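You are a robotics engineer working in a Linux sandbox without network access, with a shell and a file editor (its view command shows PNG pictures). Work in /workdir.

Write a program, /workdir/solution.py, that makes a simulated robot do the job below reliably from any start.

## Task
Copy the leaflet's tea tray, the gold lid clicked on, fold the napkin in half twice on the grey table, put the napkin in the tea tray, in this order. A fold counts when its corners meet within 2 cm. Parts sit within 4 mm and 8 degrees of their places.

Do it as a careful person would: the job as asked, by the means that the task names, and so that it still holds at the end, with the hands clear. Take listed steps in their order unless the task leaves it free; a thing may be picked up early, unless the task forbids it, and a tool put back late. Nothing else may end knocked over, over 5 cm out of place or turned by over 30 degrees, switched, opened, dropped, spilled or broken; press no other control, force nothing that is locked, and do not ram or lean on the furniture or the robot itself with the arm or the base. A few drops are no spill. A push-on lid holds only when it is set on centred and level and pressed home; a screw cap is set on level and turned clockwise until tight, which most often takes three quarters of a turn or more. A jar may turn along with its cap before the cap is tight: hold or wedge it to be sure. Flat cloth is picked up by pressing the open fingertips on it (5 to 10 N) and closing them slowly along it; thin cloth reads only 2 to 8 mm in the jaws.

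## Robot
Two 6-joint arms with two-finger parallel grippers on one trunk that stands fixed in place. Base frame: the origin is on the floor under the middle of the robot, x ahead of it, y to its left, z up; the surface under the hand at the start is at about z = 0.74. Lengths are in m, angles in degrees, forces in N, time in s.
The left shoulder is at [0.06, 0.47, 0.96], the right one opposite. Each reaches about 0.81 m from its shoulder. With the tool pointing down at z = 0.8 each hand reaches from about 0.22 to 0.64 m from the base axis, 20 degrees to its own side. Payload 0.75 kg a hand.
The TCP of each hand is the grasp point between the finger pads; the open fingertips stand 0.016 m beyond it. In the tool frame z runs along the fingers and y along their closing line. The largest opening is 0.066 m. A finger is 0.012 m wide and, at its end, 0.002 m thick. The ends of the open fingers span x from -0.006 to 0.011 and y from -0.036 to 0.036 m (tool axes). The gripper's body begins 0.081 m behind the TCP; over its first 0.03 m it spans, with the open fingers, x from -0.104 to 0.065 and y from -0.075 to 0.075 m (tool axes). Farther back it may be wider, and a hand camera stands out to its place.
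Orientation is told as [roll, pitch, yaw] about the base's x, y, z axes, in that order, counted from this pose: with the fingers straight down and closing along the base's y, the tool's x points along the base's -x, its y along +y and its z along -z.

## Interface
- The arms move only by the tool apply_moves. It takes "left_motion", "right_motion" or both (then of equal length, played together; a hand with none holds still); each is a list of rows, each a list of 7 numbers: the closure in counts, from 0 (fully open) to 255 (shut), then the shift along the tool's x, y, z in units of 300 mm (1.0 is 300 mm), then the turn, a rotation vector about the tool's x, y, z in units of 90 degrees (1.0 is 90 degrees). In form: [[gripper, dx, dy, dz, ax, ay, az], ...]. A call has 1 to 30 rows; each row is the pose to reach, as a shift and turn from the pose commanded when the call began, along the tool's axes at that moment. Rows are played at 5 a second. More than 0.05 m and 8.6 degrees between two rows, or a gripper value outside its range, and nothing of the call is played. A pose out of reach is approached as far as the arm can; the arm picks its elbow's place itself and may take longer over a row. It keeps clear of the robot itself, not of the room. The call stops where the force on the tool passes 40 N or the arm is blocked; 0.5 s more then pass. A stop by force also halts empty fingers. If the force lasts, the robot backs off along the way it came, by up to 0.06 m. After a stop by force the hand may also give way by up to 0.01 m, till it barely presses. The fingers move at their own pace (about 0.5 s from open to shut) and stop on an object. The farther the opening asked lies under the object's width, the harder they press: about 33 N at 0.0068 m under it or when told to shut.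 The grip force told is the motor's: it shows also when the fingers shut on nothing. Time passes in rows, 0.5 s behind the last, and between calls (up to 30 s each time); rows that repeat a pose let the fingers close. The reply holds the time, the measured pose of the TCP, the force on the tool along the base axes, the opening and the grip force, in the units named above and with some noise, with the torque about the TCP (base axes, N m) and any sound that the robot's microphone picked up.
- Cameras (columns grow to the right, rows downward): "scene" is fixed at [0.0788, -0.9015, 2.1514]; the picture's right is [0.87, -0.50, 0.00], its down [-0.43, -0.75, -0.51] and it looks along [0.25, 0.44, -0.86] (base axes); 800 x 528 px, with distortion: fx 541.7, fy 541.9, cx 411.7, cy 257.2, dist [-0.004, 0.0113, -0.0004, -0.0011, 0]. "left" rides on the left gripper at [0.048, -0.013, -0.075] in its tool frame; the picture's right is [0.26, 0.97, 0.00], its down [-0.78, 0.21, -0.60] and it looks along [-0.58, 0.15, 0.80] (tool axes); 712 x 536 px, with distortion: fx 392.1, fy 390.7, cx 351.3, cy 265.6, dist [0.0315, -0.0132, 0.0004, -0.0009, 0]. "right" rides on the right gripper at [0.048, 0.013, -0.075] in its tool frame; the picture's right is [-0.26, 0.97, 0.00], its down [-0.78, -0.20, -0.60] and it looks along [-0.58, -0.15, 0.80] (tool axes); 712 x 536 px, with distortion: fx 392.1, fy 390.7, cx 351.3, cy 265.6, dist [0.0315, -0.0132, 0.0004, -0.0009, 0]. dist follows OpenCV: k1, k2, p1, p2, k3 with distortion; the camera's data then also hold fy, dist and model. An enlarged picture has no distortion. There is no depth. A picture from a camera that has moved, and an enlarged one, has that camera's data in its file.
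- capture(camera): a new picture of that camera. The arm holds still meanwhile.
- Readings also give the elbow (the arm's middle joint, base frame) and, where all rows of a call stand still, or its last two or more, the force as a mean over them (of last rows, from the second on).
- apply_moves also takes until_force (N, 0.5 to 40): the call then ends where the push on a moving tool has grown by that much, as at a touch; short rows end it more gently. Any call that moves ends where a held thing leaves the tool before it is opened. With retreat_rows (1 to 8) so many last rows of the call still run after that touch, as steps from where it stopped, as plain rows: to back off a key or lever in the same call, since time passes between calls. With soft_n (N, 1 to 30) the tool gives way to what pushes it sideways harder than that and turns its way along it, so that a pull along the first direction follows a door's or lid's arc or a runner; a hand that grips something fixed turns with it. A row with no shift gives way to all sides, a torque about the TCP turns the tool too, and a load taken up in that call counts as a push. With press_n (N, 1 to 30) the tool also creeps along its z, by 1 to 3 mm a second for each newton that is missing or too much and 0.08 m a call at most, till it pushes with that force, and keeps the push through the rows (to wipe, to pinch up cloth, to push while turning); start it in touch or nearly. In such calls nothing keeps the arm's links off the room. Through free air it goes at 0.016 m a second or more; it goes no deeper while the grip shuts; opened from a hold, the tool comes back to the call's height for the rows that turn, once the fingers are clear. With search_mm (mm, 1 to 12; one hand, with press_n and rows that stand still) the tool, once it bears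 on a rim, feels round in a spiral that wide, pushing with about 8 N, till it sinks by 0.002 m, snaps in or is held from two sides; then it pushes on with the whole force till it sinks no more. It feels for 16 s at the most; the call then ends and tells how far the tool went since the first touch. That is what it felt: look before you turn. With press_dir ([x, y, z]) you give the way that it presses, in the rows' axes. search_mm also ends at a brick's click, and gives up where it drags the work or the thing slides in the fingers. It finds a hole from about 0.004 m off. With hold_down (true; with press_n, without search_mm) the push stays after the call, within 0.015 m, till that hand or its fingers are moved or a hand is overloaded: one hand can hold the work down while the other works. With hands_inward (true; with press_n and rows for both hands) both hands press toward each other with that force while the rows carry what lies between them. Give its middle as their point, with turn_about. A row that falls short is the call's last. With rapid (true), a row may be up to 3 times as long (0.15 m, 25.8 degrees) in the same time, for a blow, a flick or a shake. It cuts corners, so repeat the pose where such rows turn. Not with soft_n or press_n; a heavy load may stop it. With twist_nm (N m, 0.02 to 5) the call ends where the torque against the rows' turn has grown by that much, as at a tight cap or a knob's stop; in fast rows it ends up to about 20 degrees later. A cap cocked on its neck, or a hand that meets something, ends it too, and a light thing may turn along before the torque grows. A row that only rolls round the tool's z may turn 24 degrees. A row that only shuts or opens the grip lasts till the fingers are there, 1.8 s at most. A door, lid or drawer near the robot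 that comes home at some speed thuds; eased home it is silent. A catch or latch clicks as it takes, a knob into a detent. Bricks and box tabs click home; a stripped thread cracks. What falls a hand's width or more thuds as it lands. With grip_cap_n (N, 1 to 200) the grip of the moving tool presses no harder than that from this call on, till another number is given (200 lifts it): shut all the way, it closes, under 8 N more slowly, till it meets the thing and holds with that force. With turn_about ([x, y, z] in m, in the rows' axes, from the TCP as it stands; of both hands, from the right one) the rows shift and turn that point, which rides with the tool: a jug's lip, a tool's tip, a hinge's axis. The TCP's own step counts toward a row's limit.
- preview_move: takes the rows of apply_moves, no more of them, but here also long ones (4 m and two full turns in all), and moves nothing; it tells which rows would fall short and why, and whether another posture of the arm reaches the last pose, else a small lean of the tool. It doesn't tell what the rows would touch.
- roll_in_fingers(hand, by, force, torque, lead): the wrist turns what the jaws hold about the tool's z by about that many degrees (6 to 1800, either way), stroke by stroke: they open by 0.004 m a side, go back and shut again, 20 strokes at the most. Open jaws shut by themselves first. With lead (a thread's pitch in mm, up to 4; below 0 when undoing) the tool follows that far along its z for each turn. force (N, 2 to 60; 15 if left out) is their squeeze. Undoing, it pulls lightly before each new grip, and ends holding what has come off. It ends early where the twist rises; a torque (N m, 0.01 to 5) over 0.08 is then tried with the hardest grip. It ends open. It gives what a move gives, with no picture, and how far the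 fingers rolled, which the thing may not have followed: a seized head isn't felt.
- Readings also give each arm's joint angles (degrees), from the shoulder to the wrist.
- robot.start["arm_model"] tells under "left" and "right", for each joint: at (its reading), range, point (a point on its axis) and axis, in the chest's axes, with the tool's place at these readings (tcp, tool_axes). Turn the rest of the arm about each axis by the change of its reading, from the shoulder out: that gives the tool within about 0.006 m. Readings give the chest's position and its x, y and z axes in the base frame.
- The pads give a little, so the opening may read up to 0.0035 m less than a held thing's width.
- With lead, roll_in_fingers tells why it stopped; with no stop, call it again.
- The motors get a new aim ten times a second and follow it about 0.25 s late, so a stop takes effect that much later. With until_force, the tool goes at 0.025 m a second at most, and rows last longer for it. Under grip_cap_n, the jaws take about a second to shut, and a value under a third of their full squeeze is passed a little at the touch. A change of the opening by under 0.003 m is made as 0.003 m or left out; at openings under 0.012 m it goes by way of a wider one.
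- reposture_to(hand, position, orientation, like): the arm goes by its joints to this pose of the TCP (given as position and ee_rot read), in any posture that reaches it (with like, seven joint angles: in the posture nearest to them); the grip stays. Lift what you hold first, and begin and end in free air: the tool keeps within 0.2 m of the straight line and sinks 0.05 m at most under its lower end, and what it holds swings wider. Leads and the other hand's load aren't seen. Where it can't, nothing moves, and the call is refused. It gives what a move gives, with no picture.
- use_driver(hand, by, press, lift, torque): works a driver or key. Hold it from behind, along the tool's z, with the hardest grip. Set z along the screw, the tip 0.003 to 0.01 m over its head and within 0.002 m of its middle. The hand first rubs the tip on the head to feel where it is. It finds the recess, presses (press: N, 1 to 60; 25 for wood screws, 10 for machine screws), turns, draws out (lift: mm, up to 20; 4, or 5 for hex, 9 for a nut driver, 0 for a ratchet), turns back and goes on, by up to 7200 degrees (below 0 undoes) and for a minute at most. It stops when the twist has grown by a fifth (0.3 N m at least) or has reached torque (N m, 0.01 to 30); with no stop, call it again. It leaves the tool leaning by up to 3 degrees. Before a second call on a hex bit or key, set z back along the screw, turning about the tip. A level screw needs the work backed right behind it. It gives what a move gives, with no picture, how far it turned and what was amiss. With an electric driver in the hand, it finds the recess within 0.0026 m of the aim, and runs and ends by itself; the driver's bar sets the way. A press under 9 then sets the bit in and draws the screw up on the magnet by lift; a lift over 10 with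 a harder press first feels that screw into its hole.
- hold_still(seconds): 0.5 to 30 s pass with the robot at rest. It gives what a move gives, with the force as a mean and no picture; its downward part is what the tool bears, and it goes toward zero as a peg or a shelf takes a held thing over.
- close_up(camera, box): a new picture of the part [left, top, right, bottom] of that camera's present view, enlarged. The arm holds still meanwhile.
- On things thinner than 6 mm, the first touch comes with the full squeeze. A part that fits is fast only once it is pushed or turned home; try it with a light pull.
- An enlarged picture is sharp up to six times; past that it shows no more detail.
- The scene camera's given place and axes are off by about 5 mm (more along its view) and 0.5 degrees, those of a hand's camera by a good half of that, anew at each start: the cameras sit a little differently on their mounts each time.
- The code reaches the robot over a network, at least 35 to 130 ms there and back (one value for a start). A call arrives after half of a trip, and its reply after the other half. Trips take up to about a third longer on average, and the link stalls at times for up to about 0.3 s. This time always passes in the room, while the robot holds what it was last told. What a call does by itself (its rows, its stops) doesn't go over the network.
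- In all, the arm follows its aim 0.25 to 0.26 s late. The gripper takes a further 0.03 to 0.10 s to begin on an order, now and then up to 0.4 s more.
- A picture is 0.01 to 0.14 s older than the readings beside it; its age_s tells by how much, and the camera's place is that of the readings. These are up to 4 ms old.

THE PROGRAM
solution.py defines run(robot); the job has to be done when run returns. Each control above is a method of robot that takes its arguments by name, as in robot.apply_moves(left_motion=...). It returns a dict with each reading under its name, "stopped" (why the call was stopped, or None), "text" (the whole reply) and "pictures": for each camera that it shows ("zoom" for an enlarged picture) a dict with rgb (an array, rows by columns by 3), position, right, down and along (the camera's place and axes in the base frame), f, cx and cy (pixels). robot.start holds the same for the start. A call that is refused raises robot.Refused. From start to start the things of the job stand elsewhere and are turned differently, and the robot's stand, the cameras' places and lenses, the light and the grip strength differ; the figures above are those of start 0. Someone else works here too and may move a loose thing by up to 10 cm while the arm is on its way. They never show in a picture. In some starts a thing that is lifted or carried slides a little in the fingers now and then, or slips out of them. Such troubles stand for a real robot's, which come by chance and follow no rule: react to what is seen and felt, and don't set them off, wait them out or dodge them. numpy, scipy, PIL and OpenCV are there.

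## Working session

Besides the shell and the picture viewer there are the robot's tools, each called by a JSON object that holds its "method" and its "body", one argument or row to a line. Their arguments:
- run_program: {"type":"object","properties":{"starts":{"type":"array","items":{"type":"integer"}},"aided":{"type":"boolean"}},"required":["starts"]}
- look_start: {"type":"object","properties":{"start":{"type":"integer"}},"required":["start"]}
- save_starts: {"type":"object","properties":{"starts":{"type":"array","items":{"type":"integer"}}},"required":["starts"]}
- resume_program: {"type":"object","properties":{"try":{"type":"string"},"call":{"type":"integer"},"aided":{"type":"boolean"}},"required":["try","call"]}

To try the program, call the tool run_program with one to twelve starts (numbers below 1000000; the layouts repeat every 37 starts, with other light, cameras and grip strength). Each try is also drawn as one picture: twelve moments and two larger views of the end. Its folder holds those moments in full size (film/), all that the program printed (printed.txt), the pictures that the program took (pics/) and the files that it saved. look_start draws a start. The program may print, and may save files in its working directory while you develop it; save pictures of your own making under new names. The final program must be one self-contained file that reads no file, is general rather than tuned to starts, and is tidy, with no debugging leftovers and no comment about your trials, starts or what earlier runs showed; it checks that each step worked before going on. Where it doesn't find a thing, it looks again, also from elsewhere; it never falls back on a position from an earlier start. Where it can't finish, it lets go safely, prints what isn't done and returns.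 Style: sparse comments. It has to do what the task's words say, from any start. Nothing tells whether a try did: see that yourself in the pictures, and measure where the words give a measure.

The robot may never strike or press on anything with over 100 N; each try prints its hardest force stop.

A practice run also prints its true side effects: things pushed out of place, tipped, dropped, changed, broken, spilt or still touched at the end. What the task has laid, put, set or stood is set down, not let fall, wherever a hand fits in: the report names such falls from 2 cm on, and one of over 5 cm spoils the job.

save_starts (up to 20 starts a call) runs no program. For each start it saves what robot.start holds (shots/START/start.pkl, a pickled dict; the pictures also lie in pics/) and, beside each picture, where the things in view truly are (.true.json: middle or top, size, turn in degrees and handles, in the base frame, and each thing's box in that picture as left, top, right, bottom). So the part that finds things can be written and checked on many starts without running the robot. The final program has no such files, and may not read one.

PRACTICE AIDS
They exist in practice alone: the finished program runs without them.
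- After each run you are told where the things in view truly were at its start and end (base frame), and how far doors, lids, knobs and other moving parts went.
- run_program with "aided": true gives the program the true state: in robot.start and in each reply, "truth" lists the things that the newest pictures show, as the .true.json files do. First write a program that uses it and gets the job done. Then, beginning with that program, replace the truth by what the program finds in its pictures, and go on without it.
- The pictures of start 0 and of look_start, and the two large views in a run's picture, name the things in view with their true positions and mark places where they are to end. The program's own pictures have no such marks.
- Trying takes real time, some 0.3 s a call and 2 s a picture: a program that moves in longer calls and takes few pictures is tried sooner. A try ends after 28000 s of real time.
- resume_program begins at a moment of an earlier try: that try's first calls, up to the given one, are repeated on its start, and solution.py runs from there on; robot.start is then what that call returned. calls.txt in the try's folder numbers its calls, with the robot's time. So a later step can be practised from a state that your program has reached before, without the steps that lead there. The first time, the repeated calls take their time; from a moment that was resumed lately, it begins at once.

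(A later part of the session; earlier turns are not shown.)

```bash
cd /workdir; ls runs | grep 051; cat dev/g.sh; dev/g.sh 051 "FOLD|inset|notch|pinched|hang0|laid|IN TRAY|skew|pressed \[|crease" 150 | sed 's/GAPS//'
```

```text
051_start10
051_start11
051_start13
051_start14
051_start17
051_start19
051_start22
051_start24
051_start29
051_start30
051_start5
051_start8
#!/bin/bash
# g.sh run regex
for d in /workdir/runs/$1_start*; do echo "== ${d##*start} $(grep -h VARIANT $d/log.txt | sed 's/.*VARIANT//')"; grep -E "$2" $d/log.txt | sed -E 's/ open [0-9.]+ top 0\./ ^/; s/^\[[0-9]+ [0-9]+\] +//; s/GAPS //; s/, /,/g; s/\.0\b//g' | cut -c1-${3:-110}; done
== 10 
FOLD 1 [[5,-8,-1],[5,-8,0],[2,-344,-1],[2,-344,0]] S 352 top 0.755
skew -6
inset [4.8 5.2]
inset [7.6 8.4]
pressed [[0.4,-2],[0.9,2.7]]
2 pinched [[6,-6,0],[2,-5,0],[6,-302,0],[2,-301,0]] S 307 top 0.764
notch [ 7.  7.  1. -6. -2.  1.  4.] [0.006,0.0024] [[1.7,0.1],[1.6,0.6]]
2 hang0 [[13,0,-5],[0,3,-8],[23,-28,1],[10,-25,-2]] S 36 top 0.95
FOLD 2 [[14,4,0],[-5,32,1],[30,-31,-1],[11,-3,0]] S 43 top 0.774
crease edge 29
3 pinched [[15,7,0],[-11,30,1],[37,-23,-1],[11,0,0]] S 43 top 0.777
3 laid [[32,43,1],[-4,33,1],[47,10,-1],[11,0,-1]] S 60 top 0.781
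IN TRAY [[32,43,1],[-4,33,1],[47,10,-1],[11,0,-1]] S 60 top 0.778
IN TRAY [[35,31,0],[-3,26,-1],[47,5,0],[9,0,-1]] S 53 top 0.776
== 11 
FOLD 1 [[8,-7,0],[5,-6,0],[-15,-344,0],[-18,-343,0]] S 350 top 0.755
skew -6.3
inset [4.8 4.8]
inset [8.  8.8]
pressed [[0.9,-1.6],[0.9,3.1]]
2 pinched [[5,-7,0],[2,-2,0],[-12,-305,0],[-15,-300,0]] S 307 top 0.763
notch [ 8.  8. -6. -6. -2.  1.  4.] [0.0018,0.0043] [[1.5,-1.7],[1.3,3]]
2 hang0 [[10,-2,-2],[0,11,-7],[22,-50,0],[12,-37,-5]] S 54 top 0.944
FOLD 2 [[12,1,0],[-5,23,1],[30,-22,-1],[13,0,0]] S 37 top 0.777
crease edge 20
3 pinched [[13,1,0],[-5,23,1],[31,-21,-1],[13,1,0]] S 37 top 0.781
3 laid [[20,8,0],[1,16,1],[28,-5,-1],[9,3,0]] S 31 top 0.79
IN TRAY [[21,8,0],[2,15,1],[29,-5,-1],[10,2,0]] S 32 top 0.778
IN TRAY [[23,-1,-14],[4,4,-1],[29,-5,-13],[10,0,0]] S 35 top 0.778
== 13 
== 14 
FOLD 1 [[9,-7,0],[7,-7,0],[-9,-343,0],[-11,-343,0]] S 350 top 0.754
skew -4.2
inset [4.4 5.6]
inset [7.6 8.8]
pressed [[0.4,0.1],[-0.1,0.2]]
2 pinched [[7,-7,0],[4,-4,0],[-2,-305,0],[-5,-302,0]] S 309 top 0.766
notch [ 6.  8. -6. -6. -6. -0.  3.] [0.0078,0.0057] [[0.5,-0.1],[1.1,-2.1]]
2 hang0 [[21,3,-3],[0,1,-6],[14,-15,2],[-7,-17,-1]] S 21 top 0.948
FOLD 2 [[23,2,0],[7,14,0],[13,-14,0],[-3,-2,0]] S 23 top 0.768
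crease edge 25
3 pinched [[22,5,0],[6,17,0],[14,-14,0],[-2,-2,0]] S 22 top 0.784
3 laid [[37,33,1],[5,9,0],[27,23,0],[-5,-1,-1]] S 49 top 0.78
IN TRAY [[38,32,1],[6,10,0],[28,22,0],[-4,0,-1]] S 49 top 0.772
IN TRAY [[38,20,0],[6,1,0],[27,18,0],[-5,-1,0]] S 42 top 0.771
== 17 
FOLD 1 [[3,-11,-1],[9,-10,0],[0,-344,-1],[6,-343,0]] S 354 top 0.757
skew -7.3
inset [5.6 6.8]
inset [8.  9.6]
pressed [[0.5,-0.1],[1.1,2.7]]
2 pinched [[1,-8,0],[5,-4,0],[3,-305,0],[7,-301,0]] S 309 top 0.765
notch [ 8.  8. -6. -3.  2.  5.  7.] [0.0038,0.0042] [[0,-0.9],[2.4,3]]
2 hang0 [[11,-4,-3],[1,-2,-8],[14,-35,3],[4,-33,-2]] S 40 top 0.947
FOLD 2 [[12,-1,-1],[-6,15,1],[22,-17,-2],[4,-1,0]] S 27 top 0.78
crease edge 23
3 pinched [[13,1,-1],[-7,15,1],[25,-15,-2],[5,-1,0]] S 29 top 0.773
3 laid [[21,15,1],[-5,10,0],[30,6,0],[4,1,-1]] S 30 top 0.78
IN TRAY [[21,14,1],[-5,11,0],[30,5,0],[4,2,-1]] S 30 top 0.771
IN TRAY [[23,13,1],[-4,10,0],[30,3,0],[3,0,-1]] S 30 top 0.769
== 19 
FOLD 1 [[6,10,-1],[-33,9,0],[20,-342,-1],[-19,-343,0]] S 352 top 0.757
skew -5.7
inset [6. 6.]
inset [8. 8.]
pressed [[-0.1,0.1],[-0.9,1.3]]
2 pinched [[-3,12,-1],[-33,2,-1],[18,-292,0],[-12,-302,0]] S 304 top 0.784
notch [ 6.  6. -6. -6. -0.  3.  5.] [0.0042,0.0049] [[0.6,-2.1],[0.3,0.8]]
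2 hang0 [[-17,-17,2],[-41,-4,4],[16,-36,-1],[-8,-23,1]] S 47 top 0.947
FOLD 2 [[-18,-5,-1],[-30,12,1],[8,-18,-3],[-4,-1,-1]] S 32 top 0.766
crease edge 18
3 pinched [[-12,1,-1],[-31,9,1],[15,-8,-3],[-4,0,-1]] S 32 top 0.771
3 laid [[-8,5,-1],[-32,4,0],[22,9,-2],[-2,8,-1]] S 32 top 0.785
IN TRAY [[-8,5,-1],[-32,4,0],[22,9,-2],[-2,8,-1]] S 32 top 0.772
IN TRAY [[-8,6,-1],[-33,5,1],[23,8,-3],[-2,7,-1]] S 33 top 0.769
== 22 
== 24 
FOLD 1 [[4,-7,0],[4,-7,0],[-3,-344,0],[-3,-344,0]] S 351 top 0.755
skew -7.3
inset [-1.2 -2. ]
inset [5.2 5.2]
inset [8.  8.4]
pressed [[1,-2.3],[1.6,2.6]]
2 pinched [[3,-7,-1],[1,-3,0],[-7,-305,-1],[-9,-301,0]] S 308 top 0.762
notch [ 8.  8.  0. -6. -4.  0.  3.] [0.0019,0.0022] [[3.4,-3.4],[3.9,2.7]]
2 hang0 [[13,0,-3],[4,7,-6],[14,-7,2],[5,0,-1]] S 18 top 0.946
FOLD 2 [[15,2,-1],[10,22,0],[12,-23,-1],[7,-3,0]] S 25 top 0.765
crease edge 21
3 pinched [[15,4,0],[10,22,0],[12,-21,0],[7,-3,0]] S 25 top 0.794
3 laid [[15,2,1],[13,18,0],[4,-16,0],[2,0,-1]] S 22 top 0.803
IN TRAY [[15,3,0],[13,17,0],[4,-16,0],[2,-2,0]] S 21 top 0.79
IN TRAY [[15,0,-4],[13,2,0],[5,-2,-4],[3,0,0]] S 18 top 0.79
== 29 
FOLD 1 [[4,-7,-1],[5,-7,0],[0,-344,-1],[1,-344,0]] S 351 top 0.756
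skew -6.4
inset [4.4 4.4]
inset [7.2 8. ]
pressed [[0.7,-1.9],[0.6,3.6]]
2 pinched [[1,-11,0],[-1,-1,-1],[1,-309,1],[-1,-299,0]] S 310 top 0.766
notch [ 7.  8. -6. -6. -4.  1.  4.] [0.0048,0.0046] [[0.9,-1.8],[1.5,3]]
2 hang0 [[14,-2,-4],[3,1,-7],[15,-25,1],[4,-22,-2]] S 30 top 0.949
FOLD 2 [[16,3,1],[5,9,0],[16,-11,0],[5,-5,-1]] S 21 top 0.77
crease edge 20
3 pinched [[18,9,1],[5,9,0],[17,-5,0],[4,-5,-1]] S 22 top 0.768
3 laid [[18,34,-13],[4,4,0],[18,30,-14],[4,0,-1]] S 42 top 0.786
IN TRAY [[19,34,-14],[4,4,0],[20,29,-15],[5,-1,-1]] S 43 top 0.771
IN TRAY [[25,31,1],[4,3,0],[25,26,0],[4,-2,-1]] S 41 top 0.777
== 30 
FOLD 1 [[3,-7,-1],[3,-8,-1],[-3,-343,0],[-3,-344,0]] S 351 top 0.754
skew -6.3
inset [-0.4 -0.8]
inset [4.8 4.8]
inset [10.  10.4]
pressed [[1.3,-1.7],[2.7,2.9]]
2 pinched [[-1,-13,0],[1,-4,0],[-10,-310,0],[-8,-301,0]] S 314 top 0.762
notch [10.  9. -3.  2.  6.  8.  9.] [0.0072,0.0084] [[1.8,-0.5],[5.4,4.9]]
2 hang0 [[9,-1,-2],[3,3,-6],[17,-40,3],[11,-36,-1]] S 43 top 0.946
FOLD 2 [[11,1,0],[11,23,0],[20,-30,0],[20,-8,0]] S 36 top 0.771
crease edge 20
3 pinched [[13,6,0],[8,25,0],[26,-22,0],[21,-3,0]] S 34 top 0.774
3 laid [[12,14,0],[8,17,0],[18,-1,0],[14,2,0]] S 30 top 0.787
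IN TRAY [[12,13,0],[9,17,0],[18,-2,0],[15,2,0]] S 30 top 0.77
IN TRAY [[24,18,0],[8,14,0],[29,3,0],[13,-1,0]] S 40 top 0.775
== 5 
== 8 
FOLD 1 [[4,-8,-1],[2,-8,0],[-3,-344,-1],[-5,-344,0]] S 352 top 0.755
skew -5.9
inset [4.4 4. ]
inset [8.  8.4]
pressed [[0.3,-0.5],[0.1,2.7]]
2 pinched [[3,-7,-1],[1,-4,0],[-3,-305,-1],[-5,-302,0]] S 309 top 0.764
notch [ 7.  8. -6. -6. -1.  2.  5.] [0.0049,0.0051] [[0.3,-2.5],[0.9,1.6]]
2 hang0 [[10,2,-3],[1,11,-7],[17,-30,1],[8,-21,-3]] S 34 top 0.949
FOLD 2 [[13,2,0],[5,20,0],[20,-17,0],[12,1,0]] S 26 top 0.771
crease edge 20
3 pinched [[13,8,0],[4,20,0],[21,-10,0],[12,2,0]] S 26 top 0.772
3 laid [[14,28,-18],[1,18,0],[24,14,-18],[11,4,0]] S 44 top 0.786
IN TRAY [[14,27,-18],[1,17,0],[24,14,-18],[11,4,0]] S 43 top 0.775
IN TRAY [[20,25,0],[2,17,0],[29,11,0],[11,3,0]] S 41 top 0.77
```

```bash
cd /workdir; cat dev/lab.py; cat dev/pt.py; cat dev/e43.py
```

```text
import pickle,json,glob,time,sys
import numpy as np, cv2
np.set_printoptions(precision=2,suppress=True,linewidth=200)
def LOG(*a): print(*a)
for f in sorted(glob.glob('/workdir/src/[a-e]_*.py')): exec(compile(open(f).read(),f,'exec'))
NAMES={'small tea cup':CUP,'honey pot':POT,'honey pot lid':POT_LID,'tea caddy':CADDY,'caddy lid':GOLD_LID,'tea strainer':STRAINER}
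def load(run):
    L=pickle.load(open(run+'/log.pkl','rb'))
    for e in L:
        for p in (e[2].get('pictures') or {}).values():
            if isinstance(p['rgb'],bytes): p['rgb']=cv2.imdecode(np.frombuffer(p['rgb'],np.uint8),1)
    return L
def true_things(s):
    T={}
    for c in ('scene','right','left'):
        for t in json.load(open(f'/workdir/shots/{s%37}/pics/000_{c}.true.json'))['things']:
            T[(t['name'],tuple(t.get('centre',[0])) if 'cup' in t['name'] else 0)]=t
    return list(T.values())
def draw(v,pts,im=None,col=(0,0,255)):
    if im is None: im=np.ascontiguousarray(v.rgb[:,:,::-1].astype(np.uint8))
    for u in v.project(pts): cv2.circle(im,(int(u[0]*8),int(u[1]*8)),8,col,-1,cv2.LINE_AA,3)
    return im
def sheet(ims,name,cols=3,w=600):
    ims=[cv2.resize(i,(w,int(w*ims[0].shape[0]/ims[0].shape[1])),interpolation=cv2.INTER_AREA) for i in ims]
    while len(ims)%cols: ims.append(ims[0]*0)
    cv2.imwrite(name,np.vstack([np.hstack(ims[i:i+cols]) for i in range(0,len(ims),cols)]),[1,88])
class FA:
    def __init__(s,side,entry):
        s.side=side; s.bias,s.camera,s.grey,_=entry[2]['arms'][side]; s.readings=entry[3]; s.greys=[]; s.held=None
    read=Arm.read; joints=Arm.joints; pose=Arm.pose; tips=Arm.tips
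def view_at(L,n):
    e=[e for e in L if e[0]=='capture' and e[2]['n']==n][0]; side=e[1]['camera']; return View(e[2]['pictures'][side],FA(side,e))
def call_of(run,tag):
    import re
    return [int(l[1:].split()[0]) for l in open(run+'/log.txt') if re.search(tag,l)]
import sys,pickle,re,subprocess
# pt.py out cols width crop RUN starts "from-tag" count [cams]: the pictures from the log line with that tag on
out,cols,w,crop,run,starts,tag,count=sys.argv[1:9]; cams=sys.argv[9] if len(sys.argv)>9 else 'lrz'; spec=[]
for s in starts.split(','):
    n=[int(l[1:].split()[0]) for l in open(f'/workdir/runs/{run}_start{s}/log.txt') if re.search(tag,l)]
    if not n: continue
    L=pickle.load(open(f'/workdir/runs/{run}_start{s}/log.pkl','rb'))
    ns=[d['n'] for name,kw,d,l in L if name in('capture','close_up') and d.get('n',0)>=n[0] and any(c[0] in cams for c in d['pictures'])][:int(count)]
    spec.append(f'{run}_{s}:'+','.join(map(str,ns)))
subprocess.run(['python','/workdir/dev/pk.py',out,cols,w,crop]+spec)
exec(open('/workdir/dev/lab.py').read())
run=sys.argv[1]; L=load(run); s=int(run.split('start')[1]); kind=eval(sys.argv[2])
T=true_things(s); p=[np.array(t['centre']) for t in T if NAMES.get(t['name']) is kind][0]
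ims=[]
for n in map(int,sys.argv[3].split(',')):
    v=view_at(L,n)
    for pl in v.likely_parts(kind,p[:2]-.13,p[:2]+.13,.74,6):
        fit=v.fit_part(kind,pl,UP,[.004,.004,.006,.02,.02,0])
        print(n,((pl-p)*1000).round(),'share %.2f n %d inview %.2f'%(fit.share,fit.count,fit.in_view),v.looks(kind,fit),v.resembles_roughly(kind,pl),v.resembles(kind,fit),((fit.place-p)*1000).round())
        if norm((pl-p)[:2])<.02: ims.append(draw(v,kind.edges(fit.place,fit.axes,v.eye)[0]))
    ims.append(draw(v,np.zeros((0,3))))
sheet(ims,sys.argv[4],3,520)
```

```bash
cd /workdir; python dev/pt.py dev/n109.jpg 4 480 - 051 10,11,14,17,24,29,30,8 "FOLD 2" 3 2>&1 | tail -3; cat dev/pk.py
```

```text
24
import sys,pickle,cv2,numpy as np
# pk.py out cols width crop(x0,y0,x1,y1 or -) run:lo-hi[:cam] ...
out,cols,w,crop=sys.argv[1],int(sys.argv[2]),int(sys.argv[3]),sys.argv[4]; ims=[]
for spec in sys.argv[5:]:
    p=spec.split(':'); L=pickle.load(open('/workdir/runs/%s/log.pkl'%p[0].replace('_','_start'),'rb'))
    ns=[n for r in p[1].split(',') for n in range(int(r.split('-')[0]),int(r.split('-')[-1])+1)]
    for name,kw,d,l in L:
        if d.get('n') in ns and name in('capture','close_up'):
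            for c,pic in d['pictures'].items():
                if len(p)>2 and c[0] not in p[2]: continue
                im=cv2.imdecode(np.frombuffer(pic['rgb'],np.uint8),1)[:,:,::-1]
                if crop!='-' and c!='zoom': x0,y0,x1,y1=map(int,crop.split(',')); im=im[y0:y1,x0:x1]
                h=int(w*.75); s=min(w/im.shape[1],h/im.shape[0]); im=cv2.resize(im,None,fx=s,fy=s,interpolation=cv2.INTER_AREA if s<1 else cv2.INTER_CUBIC)
                t=np.zeros((h,w,3),np.uint8); t[:min(h,im.shape[0]),:min(w,im.shape[1])]=im[:h,:w]; cv2.putText(t,'%s %d %s'%(p[0],d['n'],c[0]),(4,14),0,.45,(255,0,0),1); ims.append(t)
while len(ims)%cols: ims.append(np.zeros_like(ims[0]))
cv2.imwrite(out,np.vstack([np.hstack(ims[i:i+cols]) for i in range(0,len(ims),cols)]),[1,90]); print(len(ims))
```

View /workdir/dev/n109.jpg

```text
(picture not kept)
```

```bash
cd /workdir; for r in 044 045 046 047 048 049 050; do echo "#### $r"; for d in runs/${r}_start*; do echo "$(grep -h VARIANT $d/log.txt | sed 's/.*VARIANT//' | tr -d ' ' | cut -c1-60) | $(grep -hE 'FOLD 2' $d/log.txt | head -1| sed -E 's/.*GAPS //; s/, /,/g; s/ (open|top).*//' | cut -c1-60) | $(grep -hE 'IN TRAY' $d/log.txt | head -1 | sed -E 's/.*GAPS //; s/, /,/g; s/ (open|top).*//' | cut -c1-60)"; done; done 2>/dev/null; ls dev/old | head -40
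```

```text
#### 044
(10,0,0,18,90) | [[-26,86,-1],[29,108,0],[14,-3,0],[69,19,1]] | [[-93,81,-18],[-71,98,-15],[-1,-18,-1],[21,-1,2]]
(10,0,-1.5,24,60) | [[1,39,-1],[5,-4,-1],[24,25,1],[28,-18,1]] | [[-44,29,-12],[7,11,-2],[-37,10,-9],[14,-8,1]]
(28,0,-1.5,18,90) | [[10,17,0],[4,-2,-1],[19,14,1],[13,-5,0]] | [[-15,5,1],[-4,21,-1],[-11,-16,3],[0,0,1]]
(42,0,-1.5,24,90) | [[20,19,0],[7,2,-1],[14,10,2],[1,-7,1]] | [[23,15,0],[7,0,-1],[15,7,2],[-1,-8,1]]
(10,15,0,24,90) | [[20,12,0],[8,8,-2],[19,10,2],[7,6,0]] | [[-6,0,1],[-6,10,-1],[-5,-6,2],[-5,4,0]]
(28,15,0,18,60) | [[25,29,0],[5,11,0],[22,9,0],[2,-9,0]] | [[-31,15,0],[-6,-1,0],[-21,14,1],[4,-2,1]]
(42,15,0,24,60) | [[25,20,0],[7,1,-1],[22,12,1],[4,-7,0]] | [[-15,15,-2],[0,4,0],[-51,-25,6],[-36,-36,8]]
(10,15,-1.5,18,60) | [[10,20,0],[4,2,-1],[9,15,2],[3,-3,1]] | [[-19,11,-2],[-4,28,-1],[-15,-25,0],[0,-8,1]]
(28,15,-1.5,24,90) | [[0,6,1],[33,9,0],[-29,-11,2],[4,-8,1]] | [[-4,-3,1],[-6,39,-8],[0,-44,10],[-2,-2,1]]
(42,15,-1.5,18,90) | [[-22,20,0],[15,14,0],[37,11,0],[74,5,0]] | [[-33,19,0],[-109,41,0],[23,-20,0],[-53,2,0]]
(28,0,0,24,60) | [[6,4,1],[15,21,1],[1,-2,1],[10,15,1]] | [[-2,-3,-1],[-11,26,-8],[-3,-26,-2],[-12,3,-9]]
(42,0,0,18,60) | [[24,2,0],[11,4,-2],[16,-6,2],[3,-4,0]] | [[-29,21,0],[-8,5,0],[-22,21,1],[-1,5,1]]
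#### 045
(9,0,5,0) | [[16,24,0],[6,0,-2],[20,18,2],[10,-6,0]] | [[-21,15,0],[0,19,-2],[-22,6,2],[-1,10,0]]
(9,9,5,20) | [[-19,201,0],[44,123,-1],[3,14,1],[66,-64,0]] | [[-186,121,-16],[-108,118,-8],[-16,-1,-13],[62,-4,-5]]
(13,9,5,0) | [[13,21,0],[5,-1,-1],[15,9,1],[7,-13,0]] | [[-24,7,0],[1,18,-2],[-15,-9,3],[10,2,1]]
(18,9,5,20) | [[-19,166,0],[45,185,-1],[-3,15,1],[61,34,0]] | [[-204,79,-17],[-221,67,-4],[-26,-9,-16],[-43,-21,-3]]
(9,0,11,20) | [[11,21,1],[5,9,0],[10,16,2],[4,4,1]] | [[-20,12,1],[-8,26,-1],[-23,-12,3],[-11,2,1]]
(13,0,11,0) | [[11,26,0],[-2,6,0],[22,-4,0],[9,-24,0]] | [[-22,8,0],[-4,0,-1],[0,4,1],[18,-4,0]]
(18,0,11,20) | [[8,0,1],[4,6,0],[10,8,2],[6,14,1]] | [[0,6,2],[4,11,-2],[-23,4,3],[-19,9,-1]]
(9,9,11,0) | [[-4,13,1],[21,16,0],[27,12,0],[52,15,-1]] | [[-13,-6,1],[-11,21,0],[-10,27,0],[-8,54,-1]]
(13,9,11,20) | [[13,21,0],[19,9,-1],[-3,-2,1],[3,-14,0]] | [[-21,16,0],[-5,22,-1],[-7,-7,2],[9,-1,1]]
(18,9,11,0) | [[-53,148,-1],[-47,209,-1],[-3,21,1],[3,82,1]] | [[-165,115,1],[-190,111,11],[-16,-7,-16],[-41,-11,-6]]
(13,0,5,20) | [[-2,23,1],[12,-5,-1],[27,17,1],[41,-11,-1]] | [[-25,4,0],[-2,17,-1],[-12,27,1],[11,40,0]]
(18,0,5,0) | [[15,24,0],[9,6,0],[14,2,0],[8,-16,0]] | [[-19,14,0],[-2,12,-2],[-4,4,2],[13,2,0]]
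#### 046
('b',30,38,14,6) | [[13,11,0],[3,10,-1],[10,4,2],[0,3,1]] | [[-12,14,1],[8,15,-1],[-29,-4,3],[-9,-3,1]]
('b',60,38,22,6) | [[16,8,0],[-2,63,-3],[44,-97,3],[26,-42,0]] | [[16,8,0],[-1,64,-1],[43,-97,1],[26,-41,0]]
('b',30,38,18,3) | [[16,29,0],[0,12,-1],[15,10,2],[-1,-7,1]] | [[-29,15,0],[-12,12,-2],[-21,0,3],[-4,-3,1]]
('b',45,55,18,10) | [[1,8,1],[2,13,0],[9,15,1],[10,20,0]] | [[-7,2,1],[-3,17,-2],[-25,-4,3],[-21,11,0]]
('a',40,35,14,6) | [[13,9,0],[4,12,-2],[13,-1,2],[4,2,0]] | [[-19,12,0],[-4,12,-4],[-23,0,4],[-8,0,0]]
('a',40,35,22,6) | [[3,22,1],[-6,-5,-3],[2,3,3],[-7,-24,-1]] | [[-22,8,1],[22,-4,-2],[-35,3,4],[9,-9,1]]
('a',25,35,14,6) | [[9,20,0],[1,11,0],[16,9,0],[8,0,0]] | [[-20,8,1],[-8,12,-1],[-18,-5,3],[-6,-1,1]]
('a',25,35,22,6) | [[17,13,0],[2,11,-2],[14,3,3],[-1,1,1]] | [[-15,17,0],[-1,30,-3],[-21,-15,4],[-7,-2,1]]
('a',40,70,18,6) | [[-40,192,0],[55,158,3],[12,17,0],[107,-17,3]] | [[-188,82,0],[-114,93,-1],[-7,-2,1],[67,9,0]]
('a',55,35,18,6) | [[17,22,0],[3,0,-2],[15,18,4],[1,-4,2]] | [[-21,9,0],[2,10,-1],[-32,-2,3],[-9,-1,2]]
('b',30,38,22,6) | [[11,24,0],[7,3,-3],[8,6,3],[4,-15,0]] | [[-24,5,0],[-1,17,-3],[-15,-10,4],[8,2,1]]
('b',60,38,14,6) | [[8,19,0],[0,-4,-1],[13,12,2],[5,-11,1]] | [[-15,14,1],[10,14,-2],[-28,4,3],[-3,4,0]]
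#### 047
('d',16,18,'w',12) | [[18,2,0],[-8,60,0],[26,-60,0],[0,-2,0]] | [[17,11,1],[2,19,0],[12,-8,0],[-3,0,-1]]
('xy',16,22,'w',12) | [[203,48,7],[180,-29,0],[20,-4,0],[-3,-81,-7]] | [[180,111,-7],[195,108,11],[16,3,-17],[31,0,1]]
('d',24,22,'w',20) | [[16,4,0],[16,39,0],[11,-39,0],[11,-4,0]] | [[13,26,-5],[9,38,0],[15,-12,-6],[11,0,-1]]
('D',24,18,'yx',20) | [[14,-2,0],[7,5,0],[24,-10,0],[17,-3,0]] | [[14,21,0],[6,5,0],[24,18,0],[16,2,0]]
('yx',22,22,'w',12) | [[9,1,0],[4,8,0],[13,-11,0],[8,-4,0]] | [[10,2,-7],[6,8,0],[10,-10,-8],[6,-4,-1]]
('xy',22,18,'w',20) | [[13,4,-1],[4,11,0],[16,-12,-1],[7,-5,0]] | [[9,6,0],[6,10,0],[4,-2,-1],[1,2,-1]]
('D',20,26,'d',22) | [[21,4,0],[8,9,0],[26,-11,0],[13,-6,0]] | [[24,34,-16],[2,8,0],[32,30,-16],[10,4,0]]
('y',20,26,'w',16) | [[26,-3,0],[26,41,0],[12,-52,0],[12,-8,0]] | [[23,4,0],[24,24,0],[12,-30,0],[13,-10,0]]
('x',20,18,'w',16) | [[1,-17,0],[6,40,0],[7,-35,0],[12,22,0]] | [[2,-3,-1],[7,32,0],[4,-2,-2],[9,33,-1]]
('D',30,22,'xy',20) | [[19,2,0],[0,3,1],[38,-27,-1],[19,-26,0]] | [[12,17,-16],[4,-1,1],[34,2,-17],[26,-16,0]]
('D',16,22,'w',20) | [[14,3,-1],[7,20,0],[11,-22,-1],[4,-5,0]] | [[19,46,-18],[2,14,0],[28,32,-18],[11,0,0]]
('yx',16,18,'D',22) | [[206,49,9],[115,-16,0],[23,-1,0],[-68,-66,-9]] | [[132,82,-14],[142,83,13],[16,4,-15],[26,5,12]]
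#### 048
 |  | 
 |  | 
 |  | 
 |  | 
#### 049
 |  | 
 |  | 
 |  | 
 |  | 
#### 050
(2,8.5,16,86,0) | [[16,1,0],[6,24,0],[13,-22,0],[3,1,0]] S 25 | [[17,10,0],[6,15,0],[8,-2,-1],[-3,3,-1]] S 19
(6,7,12,86,0) | [[17,1,1],[3,13,0],[10,-12,0],[-4,0,-1]] S 17 | [[19,17,-8],[0,4,10],[16,12,-18],[-3,-1,0]] S 26
(2,7,12,60,1) | [[19,4,0],[-1,7,1],[40,-29,-1],[20,-26,0]] S 49 | [[13,5,-17],[1,3,0],[32,-15,-17],[20,-17,0]] S 39
(10,7,12,86,0) | [[16,-2,0],[12,16,0],[1,-19,0],[-3,-1,0]] S 22 | [[17,5,2],[6,13,0],[10,-3,0],[-1,5,-2]] S 18
(6,8.5,12,60,1) | [[17,-1,0],[5,27,1],[25,-32,-1],[13,-4,0]] S 40 | [[25,20,0],[8,26,0],[31,-7,0],[14,-1,0]] S 43
(10,8.5,16,60,0) | [[15,-1,1],[8,7,1],[5,-11,0],[-2,-3,0]] S 15 | [[18,6,2],[7,7,1],[2,1,0],[-9,2,-1]] S 19
(6,7,16,86,0) | [[15,0,0],[4,13,0],[13,-12,0],[2,1,0]] S 17 | [[19,10,1],[6,6,0],[13,5,0],[0,1,-1]] S 21
(2,8.5,12,86,0) | [[19,4,1],[5,18,0],[13,-13,0],[-1,1,-1]] S 19 | [[33,24,1],[6,18,0],[16,11,0],[-11,5,-1]] S 40
(10,7,16,60,0) | [[10,4,-1],[3,19,0],[-16,-17,-2],[-23,-2,-1]] S 33 | [[15,10,-1],[1,19,0],[-6,-3,-2],[-20,6,-1]] S 24
(6,8.5,12,86,0) | [[20,4,1],[6,13,0],[14,-13,0],[0,-4,-1]] S 20 | [[19,6,1],[4,1,0],[10,5,0],[-5,0,-1]] S 19
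(6,8.5,16,60,0) | [[20,2,0],[6,18,0],[13,-17,0],[-1,-1,0]] S 21 | [[27,15,1],[5,13,0],[18,4,0],[-4,2,-1]] S 30
(10,8.5,16,86,0) | [[14,0,0],[9,20,0],[-4,-25,0],[-9,-5,0]] S 30 | [[16,12,0],[6,19,0],[5,2,-1],[-5,9,-1]] S 23
a_kin.py
b_see.py
c_arm.py
d_job.py
e_cloth.py
src_1435
```

```bash
cd /workdir; for r in 040 041 042 043 047 050; do echo "#### $r"; for d in runs/${r}_start*; do echo "$(grep -h VARIANT $d/log.txt | sed 's/.*VARIANT//' | tr -d ' ' | cut -c1-40)|$(grep -hE 'FOLD 1' $d/log.txt | head -1| sed -E 's/.*GAPS //; s/, /,/g; s/\],\[[-0-9]+,-3.*//' | cut -c1-30)| $(grep -hE 'inset' $d/log.txt | tail -1| sed -E 's/.*inset //; s/, /,/g' | cut -c1-16) | $(grep -hE 'hang0' $d/log.txt | head -1| sed -E 's/.*GAPS //; s/, /,/g; s/ (open|top|S).*//' | cut -c1-50) | $(grep -hE 'FOLD 2' $d/log.txt | head -1| sed -E 's/.*GAPS //; s/, /,/g; s/ (open|top).*//' | cut -c1-60)"; done; done 2>/dev/null
```

```text
#### 040
(3.5,3,42,2,0,(15,30))|[[6,-6,0],[6,-7,0| 4.2 5.0 yaw 4 | [[5,-9,1],[8,5,-16],[-5,-52,16],[-2,-38,-1]] | [[8,-4,0],[5,27,0],[0,-32,0],[-3,-1,0]]
(3.5,4,30,6,0,(0,10))|[[5,-7,0],[6,-6,0| 4.2 2.8 yaw 3.0 | [[6,-2,0],[-3,20,-15],[18,-65,11],[9,-43,-4]] | [[8,-4,-1],[-11,7,0],[13,-10,-2],[-6,1,-1]]
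(4.5,4,42,6,0,(0,10))|[[5,-7,0],[5,-6,0| 5.8 4.6 yaw 4 | [[12,0,-7],[7,0,-15],[9,-35,5],[4,-35,-3]] | [[15,2,-1],[10,18,0],[12,-16,-1],[7,0,0]]
(5.5,4,42,2,0,(0,10))|[[2,-7,-1],[6,-8,0| 5.4 6.2 yaw 4 | [[-9,-1,15],[18,22,-18],[-20,-29,33],[7,-6,0]] | [[-9,-21,0],[22,43,0],[-32,-66,0],[-1,-2,0]]
(3.5,3,50,2,0,(0,10))|[[8,-5,0],[5,-5,0| 0.2 -0.2 yaw 4.5 | [[5,-2,-2],[2,0,1],[30,-18,0],[27,-16,3]] | [[4,-5,0],[-4,-1,0],[33,-13,0],[25,-9,0]]
(4.5,3,30,2,-20,(0,10))|[[7,-6,0],[6,-6,0| 5.4 5.8 yaw 4 | [[7,-1,1],[2,11,2],[27,-37,-1],[22,-25,0]] | [[7,-7,0],[-3,0,1],[29,-26,-1],[19,-19,0]]
(5.5,3,30,2,0,(0,10))|[[3,-7,-1],[8,-8,0| 5.8 5.8 yaw 5.4 | [[13,-1,-2],[12,8,-11],[11,-15,10],[10,-6,1]] | [[12,-3,0],[4,4,0],[30,-10,0],[22,-3,0]]
(3.5,4,42,2,-20,(0,10))|[[6,-7,0],[9,-8,0| 4.2 3.8 yaw 4 | [[6,-1,-1],[-8,3,-1],[17,-42,-1],[3,-38,-1]] | [[6,-3,-1],[-6,11,0],[18,-14,-2],[6,0,-1]]
(4.5,4,42,2,0,(-10,0))|[[1,-8,-1],[6,-8,0| 5.0 4.6 yaw 4 | [[7,-16,3],[13,13,-14],[-3,-35,17],[3,-6,0]] | [[7,-8,0],[14,33,0],[-7,-42,-1],[0,-1,-1]]
(4.5,3,42,2,15,(0,10))|[[79,-16,0],[12,8,0| 3.8 4.6 yaw -0.5 | [[44,-26,0],[16,10,0],[5,-126,0],[-23,-90,0]] | [[33,-48,16],[8,19,1],[16,-99,-19],[-9,-32,-34]]
(4.5,3,30,2,0,(15,30))|[[2,-7,-1],[5,-8,0| 3.0 5.4 yaw 1.6 | [[2,-1,1],[-4,3,-2],[18,-57,-1],[12,-53,-4]] | [[6,-5,-1],[-1,8,0],[19,-12,-1],[12,1,0]]
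(5.5,3,42,2,-20,(15,30))|[[5,-8,-1],[8,-7,0| 4.2 5.4 yaw 3.7 | [[13,0,-7],[6,-2,-19],[13,-28,9],[6,-30,-3]] | [[17,3,0],[9,24,0],[15,-21,0],[7,0,0]]
#### 041
(1.5,2,1,5,30,0)|[[6,-7,0],[8,-8,0| 3.8 5.4 yaw 3 | [[11,-2,-6],[0,2,-7],[10,-26,1],[-1,-22,0]] | [[16,4,0],[4,16,0],[9,-13,0],[-3,-1,0]]
(1.5,3,0,9,40,0)|[[5,-8,0],[8,-7,0| 3.8 4.2 yaw 3 | [[8,-1,0],[7,14,-17],[10,-39,19],[9,-24,2]] | [[8,-5,-1],[-22,10,1],[31,-19,-2],[1,-4,0]]
(4.5,3,1,5,30,15)|[[3,-8,-1],[8,-9,0| 4.2 3.0 yaw 3 | [[0,-1,7],[5,16,-18],[17,-62,26],[22,-45,1]] | [[1,-8,-1],[-3,30,0],[6,-39,-1],[2,-1,0]]
(7.5,3,1,9,30,15)|[[5,-8,0],[6,-9,0| 3.8 5.0 yaw 3 | [[13,-1,-9],[1,1,-7],[20,-35,-3],[8,-33,-1]] | [[14,4,0],[4,13,0],[21,-10,0],[11,-1,0]]
(3,2,0,5,30,-15)|[[4,-6,0],[4,-6,0| 4.6 4.2 yaw 4.2 | [[3,-2,2],[2,14,-4],[7,-44,2],[6,-28,-4]] | [[5,-5,0],[5,17,0],[7,-22,0],[7,0,0]]
(6,2,0,9,30,-15)|[[5,-8,0],[7,-7,0| 7.4 7.0 yaw 5.1 | [[-16,-11,3],[13,34,-9],[-10,-55,19],[19,-10,7]] | [[-23,-3,-1],[-7,22,0],[-10,-30,-1],[6,-5,0]]
(3,3,1,5,40,15)|[[3,-7,-1],[5,-7,0| 3.4 4.6 yaw 3 | [[11,-13,-1],[11,-2,-13],[4,-14,14],[4,-3,2]] | [[15,-3,0],[-1,2,0],[27,-9,0],[11,-4,0]]
(6,3,1,9,40,15)|[[4,-6,0],[6,-6,0| 4.2 3.8 yaw 3 | [[5,-1,0],[-7,4,0],[18,-38,-1],[6,-33,-1]] | [[4,-1,-1],[-10,3,0],[24,-3,-1],[10,1,0]]
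(3,1,0,13,30,0)|[[4,-7,0],[5,-8,0| 4.2 4.6 yaw 3 | [[15,1,-10],[9,1,-18],[9,-27,6],[3,-27,-2]] | [[16,5,0],[8,18,0],[12,-12,0],[4,1,0]]
(6,1,1,13,30,15)|[[3,-8,-1],[8,-7,0| 4.6 4.6 yaw 3 | [[12,-4,2],[-8,2,1],[19,-17,2],[-1,-11,1]] | [[11,-11,0],[-13,10,1],[23,-22,-1],[-1,-1,0]]
(4.5,2,1,9,30,0)|[[5,-7,-1],[6,-7,0| 4.6 5.4 yaw 3 | [[14,-3,-1],[-4,7,-3],[15,-53,-4],[-3,-43,-6]] | [[19,0,0],[-6,4,0],[15,-5,-1],[-10,-1,-1]]
(7.5,2,0,5,40,0)|[[6,-6,0],[7,-6,0| 4.2 4.2 yaw 3 | [[10,1,2],[-8,10,-2],[-5,-21,1],[-23,-12,-3]] | [[11,-5,-1],[-5,11,0],[-5,-12,-2],[-21,4,-1]]
#### 042
('A',11,0,0)|[[8,-6,0],[5,-6,0| 8.6 10.6 yaw 3 | [[14,-8,-5],[7,32,-6],[23,-42,3],[16,-2,2]] | [[19,-3,0],[1,17,0],[26,-53,0],[8,-33,0]]
('B',12,0,15)|[[4,-9,-1],[8,-8,0| 4.2 7.8 yaw 3 | [[15,-2,-3],[12,5,-21],[4,-12,16],[1,-5,-2]] | [[28,-23,-1],[1,4,0],[9,-35,0],[-18,-8,1]]
('B',16,0,30)|[[3,-8,-1],[7,-8,0| -7.4 -0.4 yaw 3 | [[0,-9,9],[5,3,-1],[0,-15,6],[5,-3,-4]] | [[6,-17,-1],[-14,7,1],[24,-24,-2],[4,0,0]]
('B',22,0,30)|[[3,-7,-1],[6,-8,0| 17.0 18.6 yaw 3 | [[141,50,-28],[178,-69,-48],[3,-10,20],[40,-129,0] | 
('C',4,12,0)|[[8,-5,0],[7,-6,0| 4.2 5.0 yaw 3 | [[10,-3,-4],[9,7,-5],[18,-45,1],[17,-35,0]] | [[11,-1,0],[4,6,-1],[21,-44,0],[14,-37,-1]]
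('C',4,16,0)|[[5,-8,0],[9,-7,0| 5.0 5.4 yaw 5.4 | [[25,-11,-17],[15,2,-22],[4,-27,6],[-6,-14,1]] | [[47,-10,-9],[4,8,0],[17,-24,-8],[-26,-6,1]]
('C',4,22,0)|[[6,-7,0],[5,-6,0| 4.2 5.4 yaw 3 | [[15,-16,-11],[4,8,-18],[15,-62,10],[4,-38,3]] | 
('D',4,9,0)|[[4,-7,-1],[4,-8,0| 3.8 4.2 yaw 3.0 | [[33,-2,-17],[6,26,-16],[21,-68,5],[-6,-40,6]] | [[51,-63,0],[-13,20,0],[39,-90,0],[-25,-7,0]]
('D',4,13,0)|[[3,-6,-1],[5,-8,0| 0.2 -0.8 yaw 5.8 | [[128,46,-15],[170,-63,-44],[-12,-12,29],[30,-121, | 
('D',4,18,0)|[[0,-8,0],[3,-8,-1| 3.8 5.0 yaw 3.9 | [[60,63,-13],[168,-51,-51],[-27,0,38],[81,-114,0]] | 
('A',15,0,0)|[[2,-8,-1],[6,-7,0| 15.0 15.4 yaw 3 | [[16,-4,-7],[6,7,-8],[30,-29,3],[20,-18,2]] | [[25,-35,0],[26,11,0],[5,-51,0],[6,-5,0]]
('A',20,0,0)|[[4,-7,0],[8,-6,0| None None yaw 3 | [[2,-5,2],[1,16,-12],[8,-56,9],[7,-35,-5]] | 
#### 043
(12,0,30,0,5)|[[4,-6,0],[6,-7,0| 10.2 12.6 | [[10,-3,-4],[7,4,-6],[16,-37,4],[13,-30,2]] | [[16,2,0],[-5,9,1],[36,-23,-1],[15,-16,0]]
(16,0,10,18,8)|[[3,-7,-1],[5,-8,0| 15.0 16.2 | [[25,10,0],[12,-5,0],[33,-78,0],[20,-93,0]] | [[50,4,-4],[40,-2,0],[18,-90,-4],[8,-96,0]]
(12,-2,30,0,3)|[[2,-7,-1],[5,-7,0| 10.2 11.4 | [[12,-2,-3],[-2,1,-4],[10,-35,1],[-4,-32,0]] | [[16,2,1],[0,9,0],[14,-9,0],[-2,-2,-1]]
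(12,-2,10,12,3)|[[2,-8,-1],[6,-8,0| 9.4 11.8 | [[15,-16,-3],[2,5,-6],[15,-26,2],[2,-5,-1]] | [[9,1,0],[-4,11,1],[28,-12,-1],[15,-2,0]]
(16,-2,30,0,5)|[[45,7,0],[8,9,0| 14.6 10.6 | [[104,39,-27],[173,0,-30],[11,-30,3],[80,-69,0]] | [[117,52,0],[193,45,0],[19,-35,0],[95,-42,0]]
(16,-2,10,18,5)|[[4,-8,-1],[9,-7,0| 15.8 18.2 | [[5,-2,4],[-7,-1,0],[7,-58,6],[-5,-57,2]] | [[10,-2,0],[-3,10,0],[11,-58,0],[-2,-46,0]]
(12,2,30,0,8)|[[4,-8,-1],[7,-8,0| 9.0 8.6 | [[-11,-6,11],[14,0,-20],[-21,-23,31],[4,-17,0]] | [[-12,-17,0],[22,90,0],[-19,-110,0],[15,-3,0]]
(12,2,10,18,8)|[[3,-8,-1],[4,-8,-1| 10.6 11.8 | [[8,0,-2],[0,2,-5],[11,-28,3],[3,-26,0]] | [[12,-1,-1],[6,16,0],[11,-18,-1],[5,-1,0]]
(16,2,30,0,3)|[[4,-7,-1],[6,-8,0| 15.4 17.4 | [[1,0,-3],[13,4,-23],[0,-44,13],[12,-40,-7]] | [[5,1,0],[-1,79,0],[21,-76,0],[15,2,0]]
(16,2,10,12,3)|[[44,7,0],[9,9,0| 15.4 13.4 | [[108,10,-53],[57,5,-28],[27,-18,-21],[-24,-23,4]] | [[120,59,0],[63,36,0],[40,14,0],[-17,-9,0]]
(12,0,10,12,5)|[[6,-8,0],[5,-7,0| 11.0 12.6 | [[14,0,-4],[3,8,-9],[8,-33,5],[-3,-25,0]] | [[18,2,0],[4,17,0],[13,-17,0],[-1,-2,0]]
(16,0,30,0,8)|[[5,-7,-1],[7,-8,0| 15.4 17.4 | [[6,-1,0],[72,-19,0],[-39,-77,0],[27,-95,0]] | [[32,11,0],[76,-15,0],[-48,-67,-11],[-4,-93,-11]]
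#### 047
('d',16,18,'w',12)|[[6,-7,0],[6,-1,0| 10.2 11.8 | [[15,-7,-7],[6,8,-13],[8,-50,7],[-1,-35,1]] | [[18,2,0],[-8,60,0],[26,-60,0],[0,-2,0]]
('xy',16,22,'w',12)|[[13,-1,0],[8,2,-2| 13.8 15.4 | [[144,38,-35],[136,-41,-33],[15,-34,-2],[7,-113,0] | [[203,48,7],[180,-29,0],[20,-4,0],[-3,-81,-7]]
('d',24,22,'w',20)|[[9,-2,0],[3,2,-1| 10.6 10.6 | [[11,-2,-6],[11,19,-10],[8,-42,4],[8,-21,0]] | [[16,4,0],[16,39,0],[11,-39,0],[11,-4,0]]
('D',24,18,'yx',20)|[[3,-6,0],[5,0,-1| 7.0 10.6 | [[12,-4,1],[6,1,-2],[21,-22,-2],[15,-17,-5]] | [[14,-2,0],[7,5,0],[24,-10,0],[17,-3,0]]
('yx',22,22,'w',12)|[[15,2,0],[1,2,-1| 11.8 12.2 | [[6,-8,-3],[3,3,1],[4,-23,-4],[1,-12,0]] | [[9,1,0],[4,8,0],[13,-11,0],[8,-4,0]]
('xy',22,18,'w',20)|[[1,-8,-1],[4,-6,-1| 8.2 9.8 | [[9,-1,-7],[1,0,-5],[13,-34,-1],[5,-33,1]] | [[13,4,-1],[4,11,0],[16,-12,-1],[7,-5,0]]
('D',20,26,'d',22)|[[8,-5,0],[3,-4,0| 11.4 11.0 | [[16,-1,-4],[5,3,-3],[20,-10,-1],[9,-6,0]] | [[21,4,0],[8,9,0],[26,-11,0],[13,-6,0]]
('y',20,26,'w',16)|[[11,-3,0],[6,1,-1| 9.8 11.4 | [[23,-9,4],[17,17,-15],[15,-34,8],[9,-8,-11]] | [[26,-3,0],[26,41,0],[12,-52,0],[12,-8,0]]
('x',20,18,'w',16)|[[6,-6,0],[5,0,-1| 11.4 12.6 | [[0,-27,16],[3,1,-14],[5,-38,8],[8,-10,-22]] | [[1,-17,0],[6,40,0],[7,-35,0],[12,22,0]]
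('D',30,22,'xy',20)|[[19,3,0],[4,2,0| 10.2 10.2 | [[18,-1,-4],[4,7,2],[29,-34,-4],[15,-26,2]] | [[19,2,0],[0,3,1],[38,-27,-1],[19,-26,0]]
('D',16,22,'w',20)|[[12,-3,0],[3,0,0| 11.4 11.8 | [[12,-2,-5],[1,0,-6],[15,-32,0],[4,-30,-1]] | [[14,3,-1],[7,20,0],[11,-22,-1],[4,-5,0]]
('yx',16,18,'D',22)|[[17,1,0],[5,2,-1| 12.6 13.0 | [[165,86,-29],[87,-33,-29],[14,0,0],[-64,-119,0]] | [[206,49,9],[115,-16,0],[23,-1,0],[-68,-66,-9]]
#### 050
(2,8.5,16,86,0)|[[2,-7,-1],[4,-8,-1| [8.4 9.2] | [[17,0,-4],[1,1,-7],[12,-14,2],[-4,-13,-1]] | [[16,1,0],[6,24,0],[13,-22,0],[3,1,0]] S 25
(6,7,12,86,0)|[[4,-8,-1],[6,-8,0| [6.4 8. ] | [[12,1,-4],[2,1,-7],[6,-36,3],[-4,-36,0]] | [[17,1,1],[3,13,0],[10,-12,0],[-4,0,-1]] S 17
(2,7,12,60,1)|[[4,-8,-1],[4,-8,0| [6.4 8.4] | [[17,0,-6],[6,2,-6],[27,-40,0],[16,-38,0]] | [[19,4,0],[-1,7,1],[40,-29,-1],[20,-26,0]] S 49
(10,7,12,86,0)|[[3,-8,-1],[7,-9,0| [6.8 7.6] | [[14,-18,-4],[11,1,-10],[-3,-23,6],[-6,-4,0]] | [[16,-2,0],[12,16,0],[1,-19,0],[-3,-1,0]] S 22
(6,8.5,12,60,1)|[[3,-8,-1],[4,-8,0| [ 8.4 10. ] | [[13,0,-4],[7,10,-8],[14,-46,2],[8,-36,-2]] | [[17,-1,0],[5,27,1],[25,-32,-1],[13,-4,0]] S 40
(10,8.5,16,60,0)|[[6,-7,0],[4,-8,-1| [6.8 9.6] | [[13,-1,-5],[7,8,-3],[3,-15,0],[-3,-6,2]] | [[15,-1,1],[8,7,1],[5,-11,0],[-2,-3,0]] S 15
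(6,7,16,86,0)|[[7,-7,0],[6,-8,0| [8.  9.2] | [[15,-2,-4],[7,11,-11],[7,-42,5],[-1,-29,-2]] | [[15,0,0],[4,13,0],[13,-12,0],[2,1,0]] S 17
(2,8.5,12,86,0)|[[7,-7,0],[7,-7,0| [8.8 8.4] | [[18,-3,-8],[3,6,-9],[9,-29,0],[-6,-20,-1]] | [[19,4,1],[5,18,0],[13,-13,0],[-1,1,-1]] S 19
(10,7,16,60,0)|[[5,-8,0],[6,-8,0| [6.4 6.4] | [[9,0,-6],[0,0,-8],[-18,-38,2],[-27,-38,0]] | [[10,4,-1],[3,19,0],[-16,-17,-2],[-23,-2,-1]] S 33
(6,8.5,12,86,0)|[[2,-7,-1],[6,-8,0| [ 8.4 10.4] | [[16,-3,-3],[4,-1,-8],[13,-23,2],[1,-21,-3]] | [[20,4,1],[6,13,0],[14,-13,0],[0,-4,-1]] S 20
(6,8.5,16,60,0)|[[5,-8,0],[5,-8,0| [8.4 9.6] | [[21,-6,-6],[0,1,-7],[17,-37,-1],[-4,-30,-2]] | [[20,2,0],[6,18,0],[13,-17,0],[-1,-1,0]] S 21
(10,8.5,16,86,0)|[[4,-9,-1],[8,-8,0| [9.2 8.8] | [[13,-12,-3],[7,1,-10],[0,-15,6],[-6,-2,-1]] | [[14,0,0],[9,20,0],[-4,-25,0],[-9,-5,0]] S 30
```

```bash
cd /workdir; grep -l -i nudge runs/*/log.txt runs/*/printed.txt 2>/dev/null | head -30; ls dev/t_*.py | tr '\n' ' '; ls runs/051_start8; sed -n 1,12p runs/051_start8/calls.txt | cut -c1-150; tail -3 runs/051_start8/log.txt runs/050_start12/log.txt | cut -c1-200; grep -E "PINCH 1|FOLD|PINCH 3" runs/050_start12/log.txt | cut -c1-60
```

```text
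runs/047_start12/log.txt
runs/047_start123/log.txt
runs/047_start160/log.txt
runs/047_start197/log.txt
runs/047_start234/log.txt
runs/047_start271/log.txt
runs/047_start308/log.txt
runs/047_start345/log.txt
runs/047_start382/log.txt
runs/047_start419/log.txt
runs/047_start49/log.txt
runs/047_start86/log.txt
dev/t_a2.py dev/t_all.py dev/t_b2.py dev/t_c.py dev/t_c2.py dev/t_cl.py dev/t_ctl.py dev/t_d2.py dev/t_data.py dev/t_e.py dev/t_e2.py dev/t_f2.py dev/t_fold.py dev/t_g.py dev/t_g2.py dev/t_h2.py dev/t_i2.py dev/t_j2.py dev/t_k2.py dev/t_l2.py dev/t_m.py dev/t_m1.py dev/t_m2.py dev/t_mid.py dev/t_n.py dev/t_n2.py dev/t_p.py dev/t_pinch.py dev/t_q.py dev/t_r.py dev/t_s.py dev/t_t.py dev/t_tray.py dev/t_u.py dev/t_v.py dev/t_w.py dev/t_x.py dev/t_y.py dev/t_z.py calls.txt
film
film.png
log.pkl
log.txt
pics
printed.txt
solution.py
1 1.3 s reposture_to
2 2.0 s reposture_to
3 5.3 s apply_moves
4 5.4 s capture
5 8.8 s apply_moves
6 8.9 s capture
7 12.5 s apply_moves
8 12.6 s capture
9 15.1 s apply_moves
10 15.2 s capture
11 20.2 s apply_moves
12 20.5 s capture
[41 75] PINCH 1 [0.0052, 0.0046] [[451.0, 250.0, 743.0], [45
[53 105] FOLD 1 GAPS [[2,-7,-1],[4,-8,-1],[-12,-343,0],[-10,
[79 161] FOLD 2 GAPS [[16,1,0],[6,24,0],[13,-22,0],[3,1,0]] 
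[87 179] PINCH 3 0.0052tail: option used in invalid context -- 3
```

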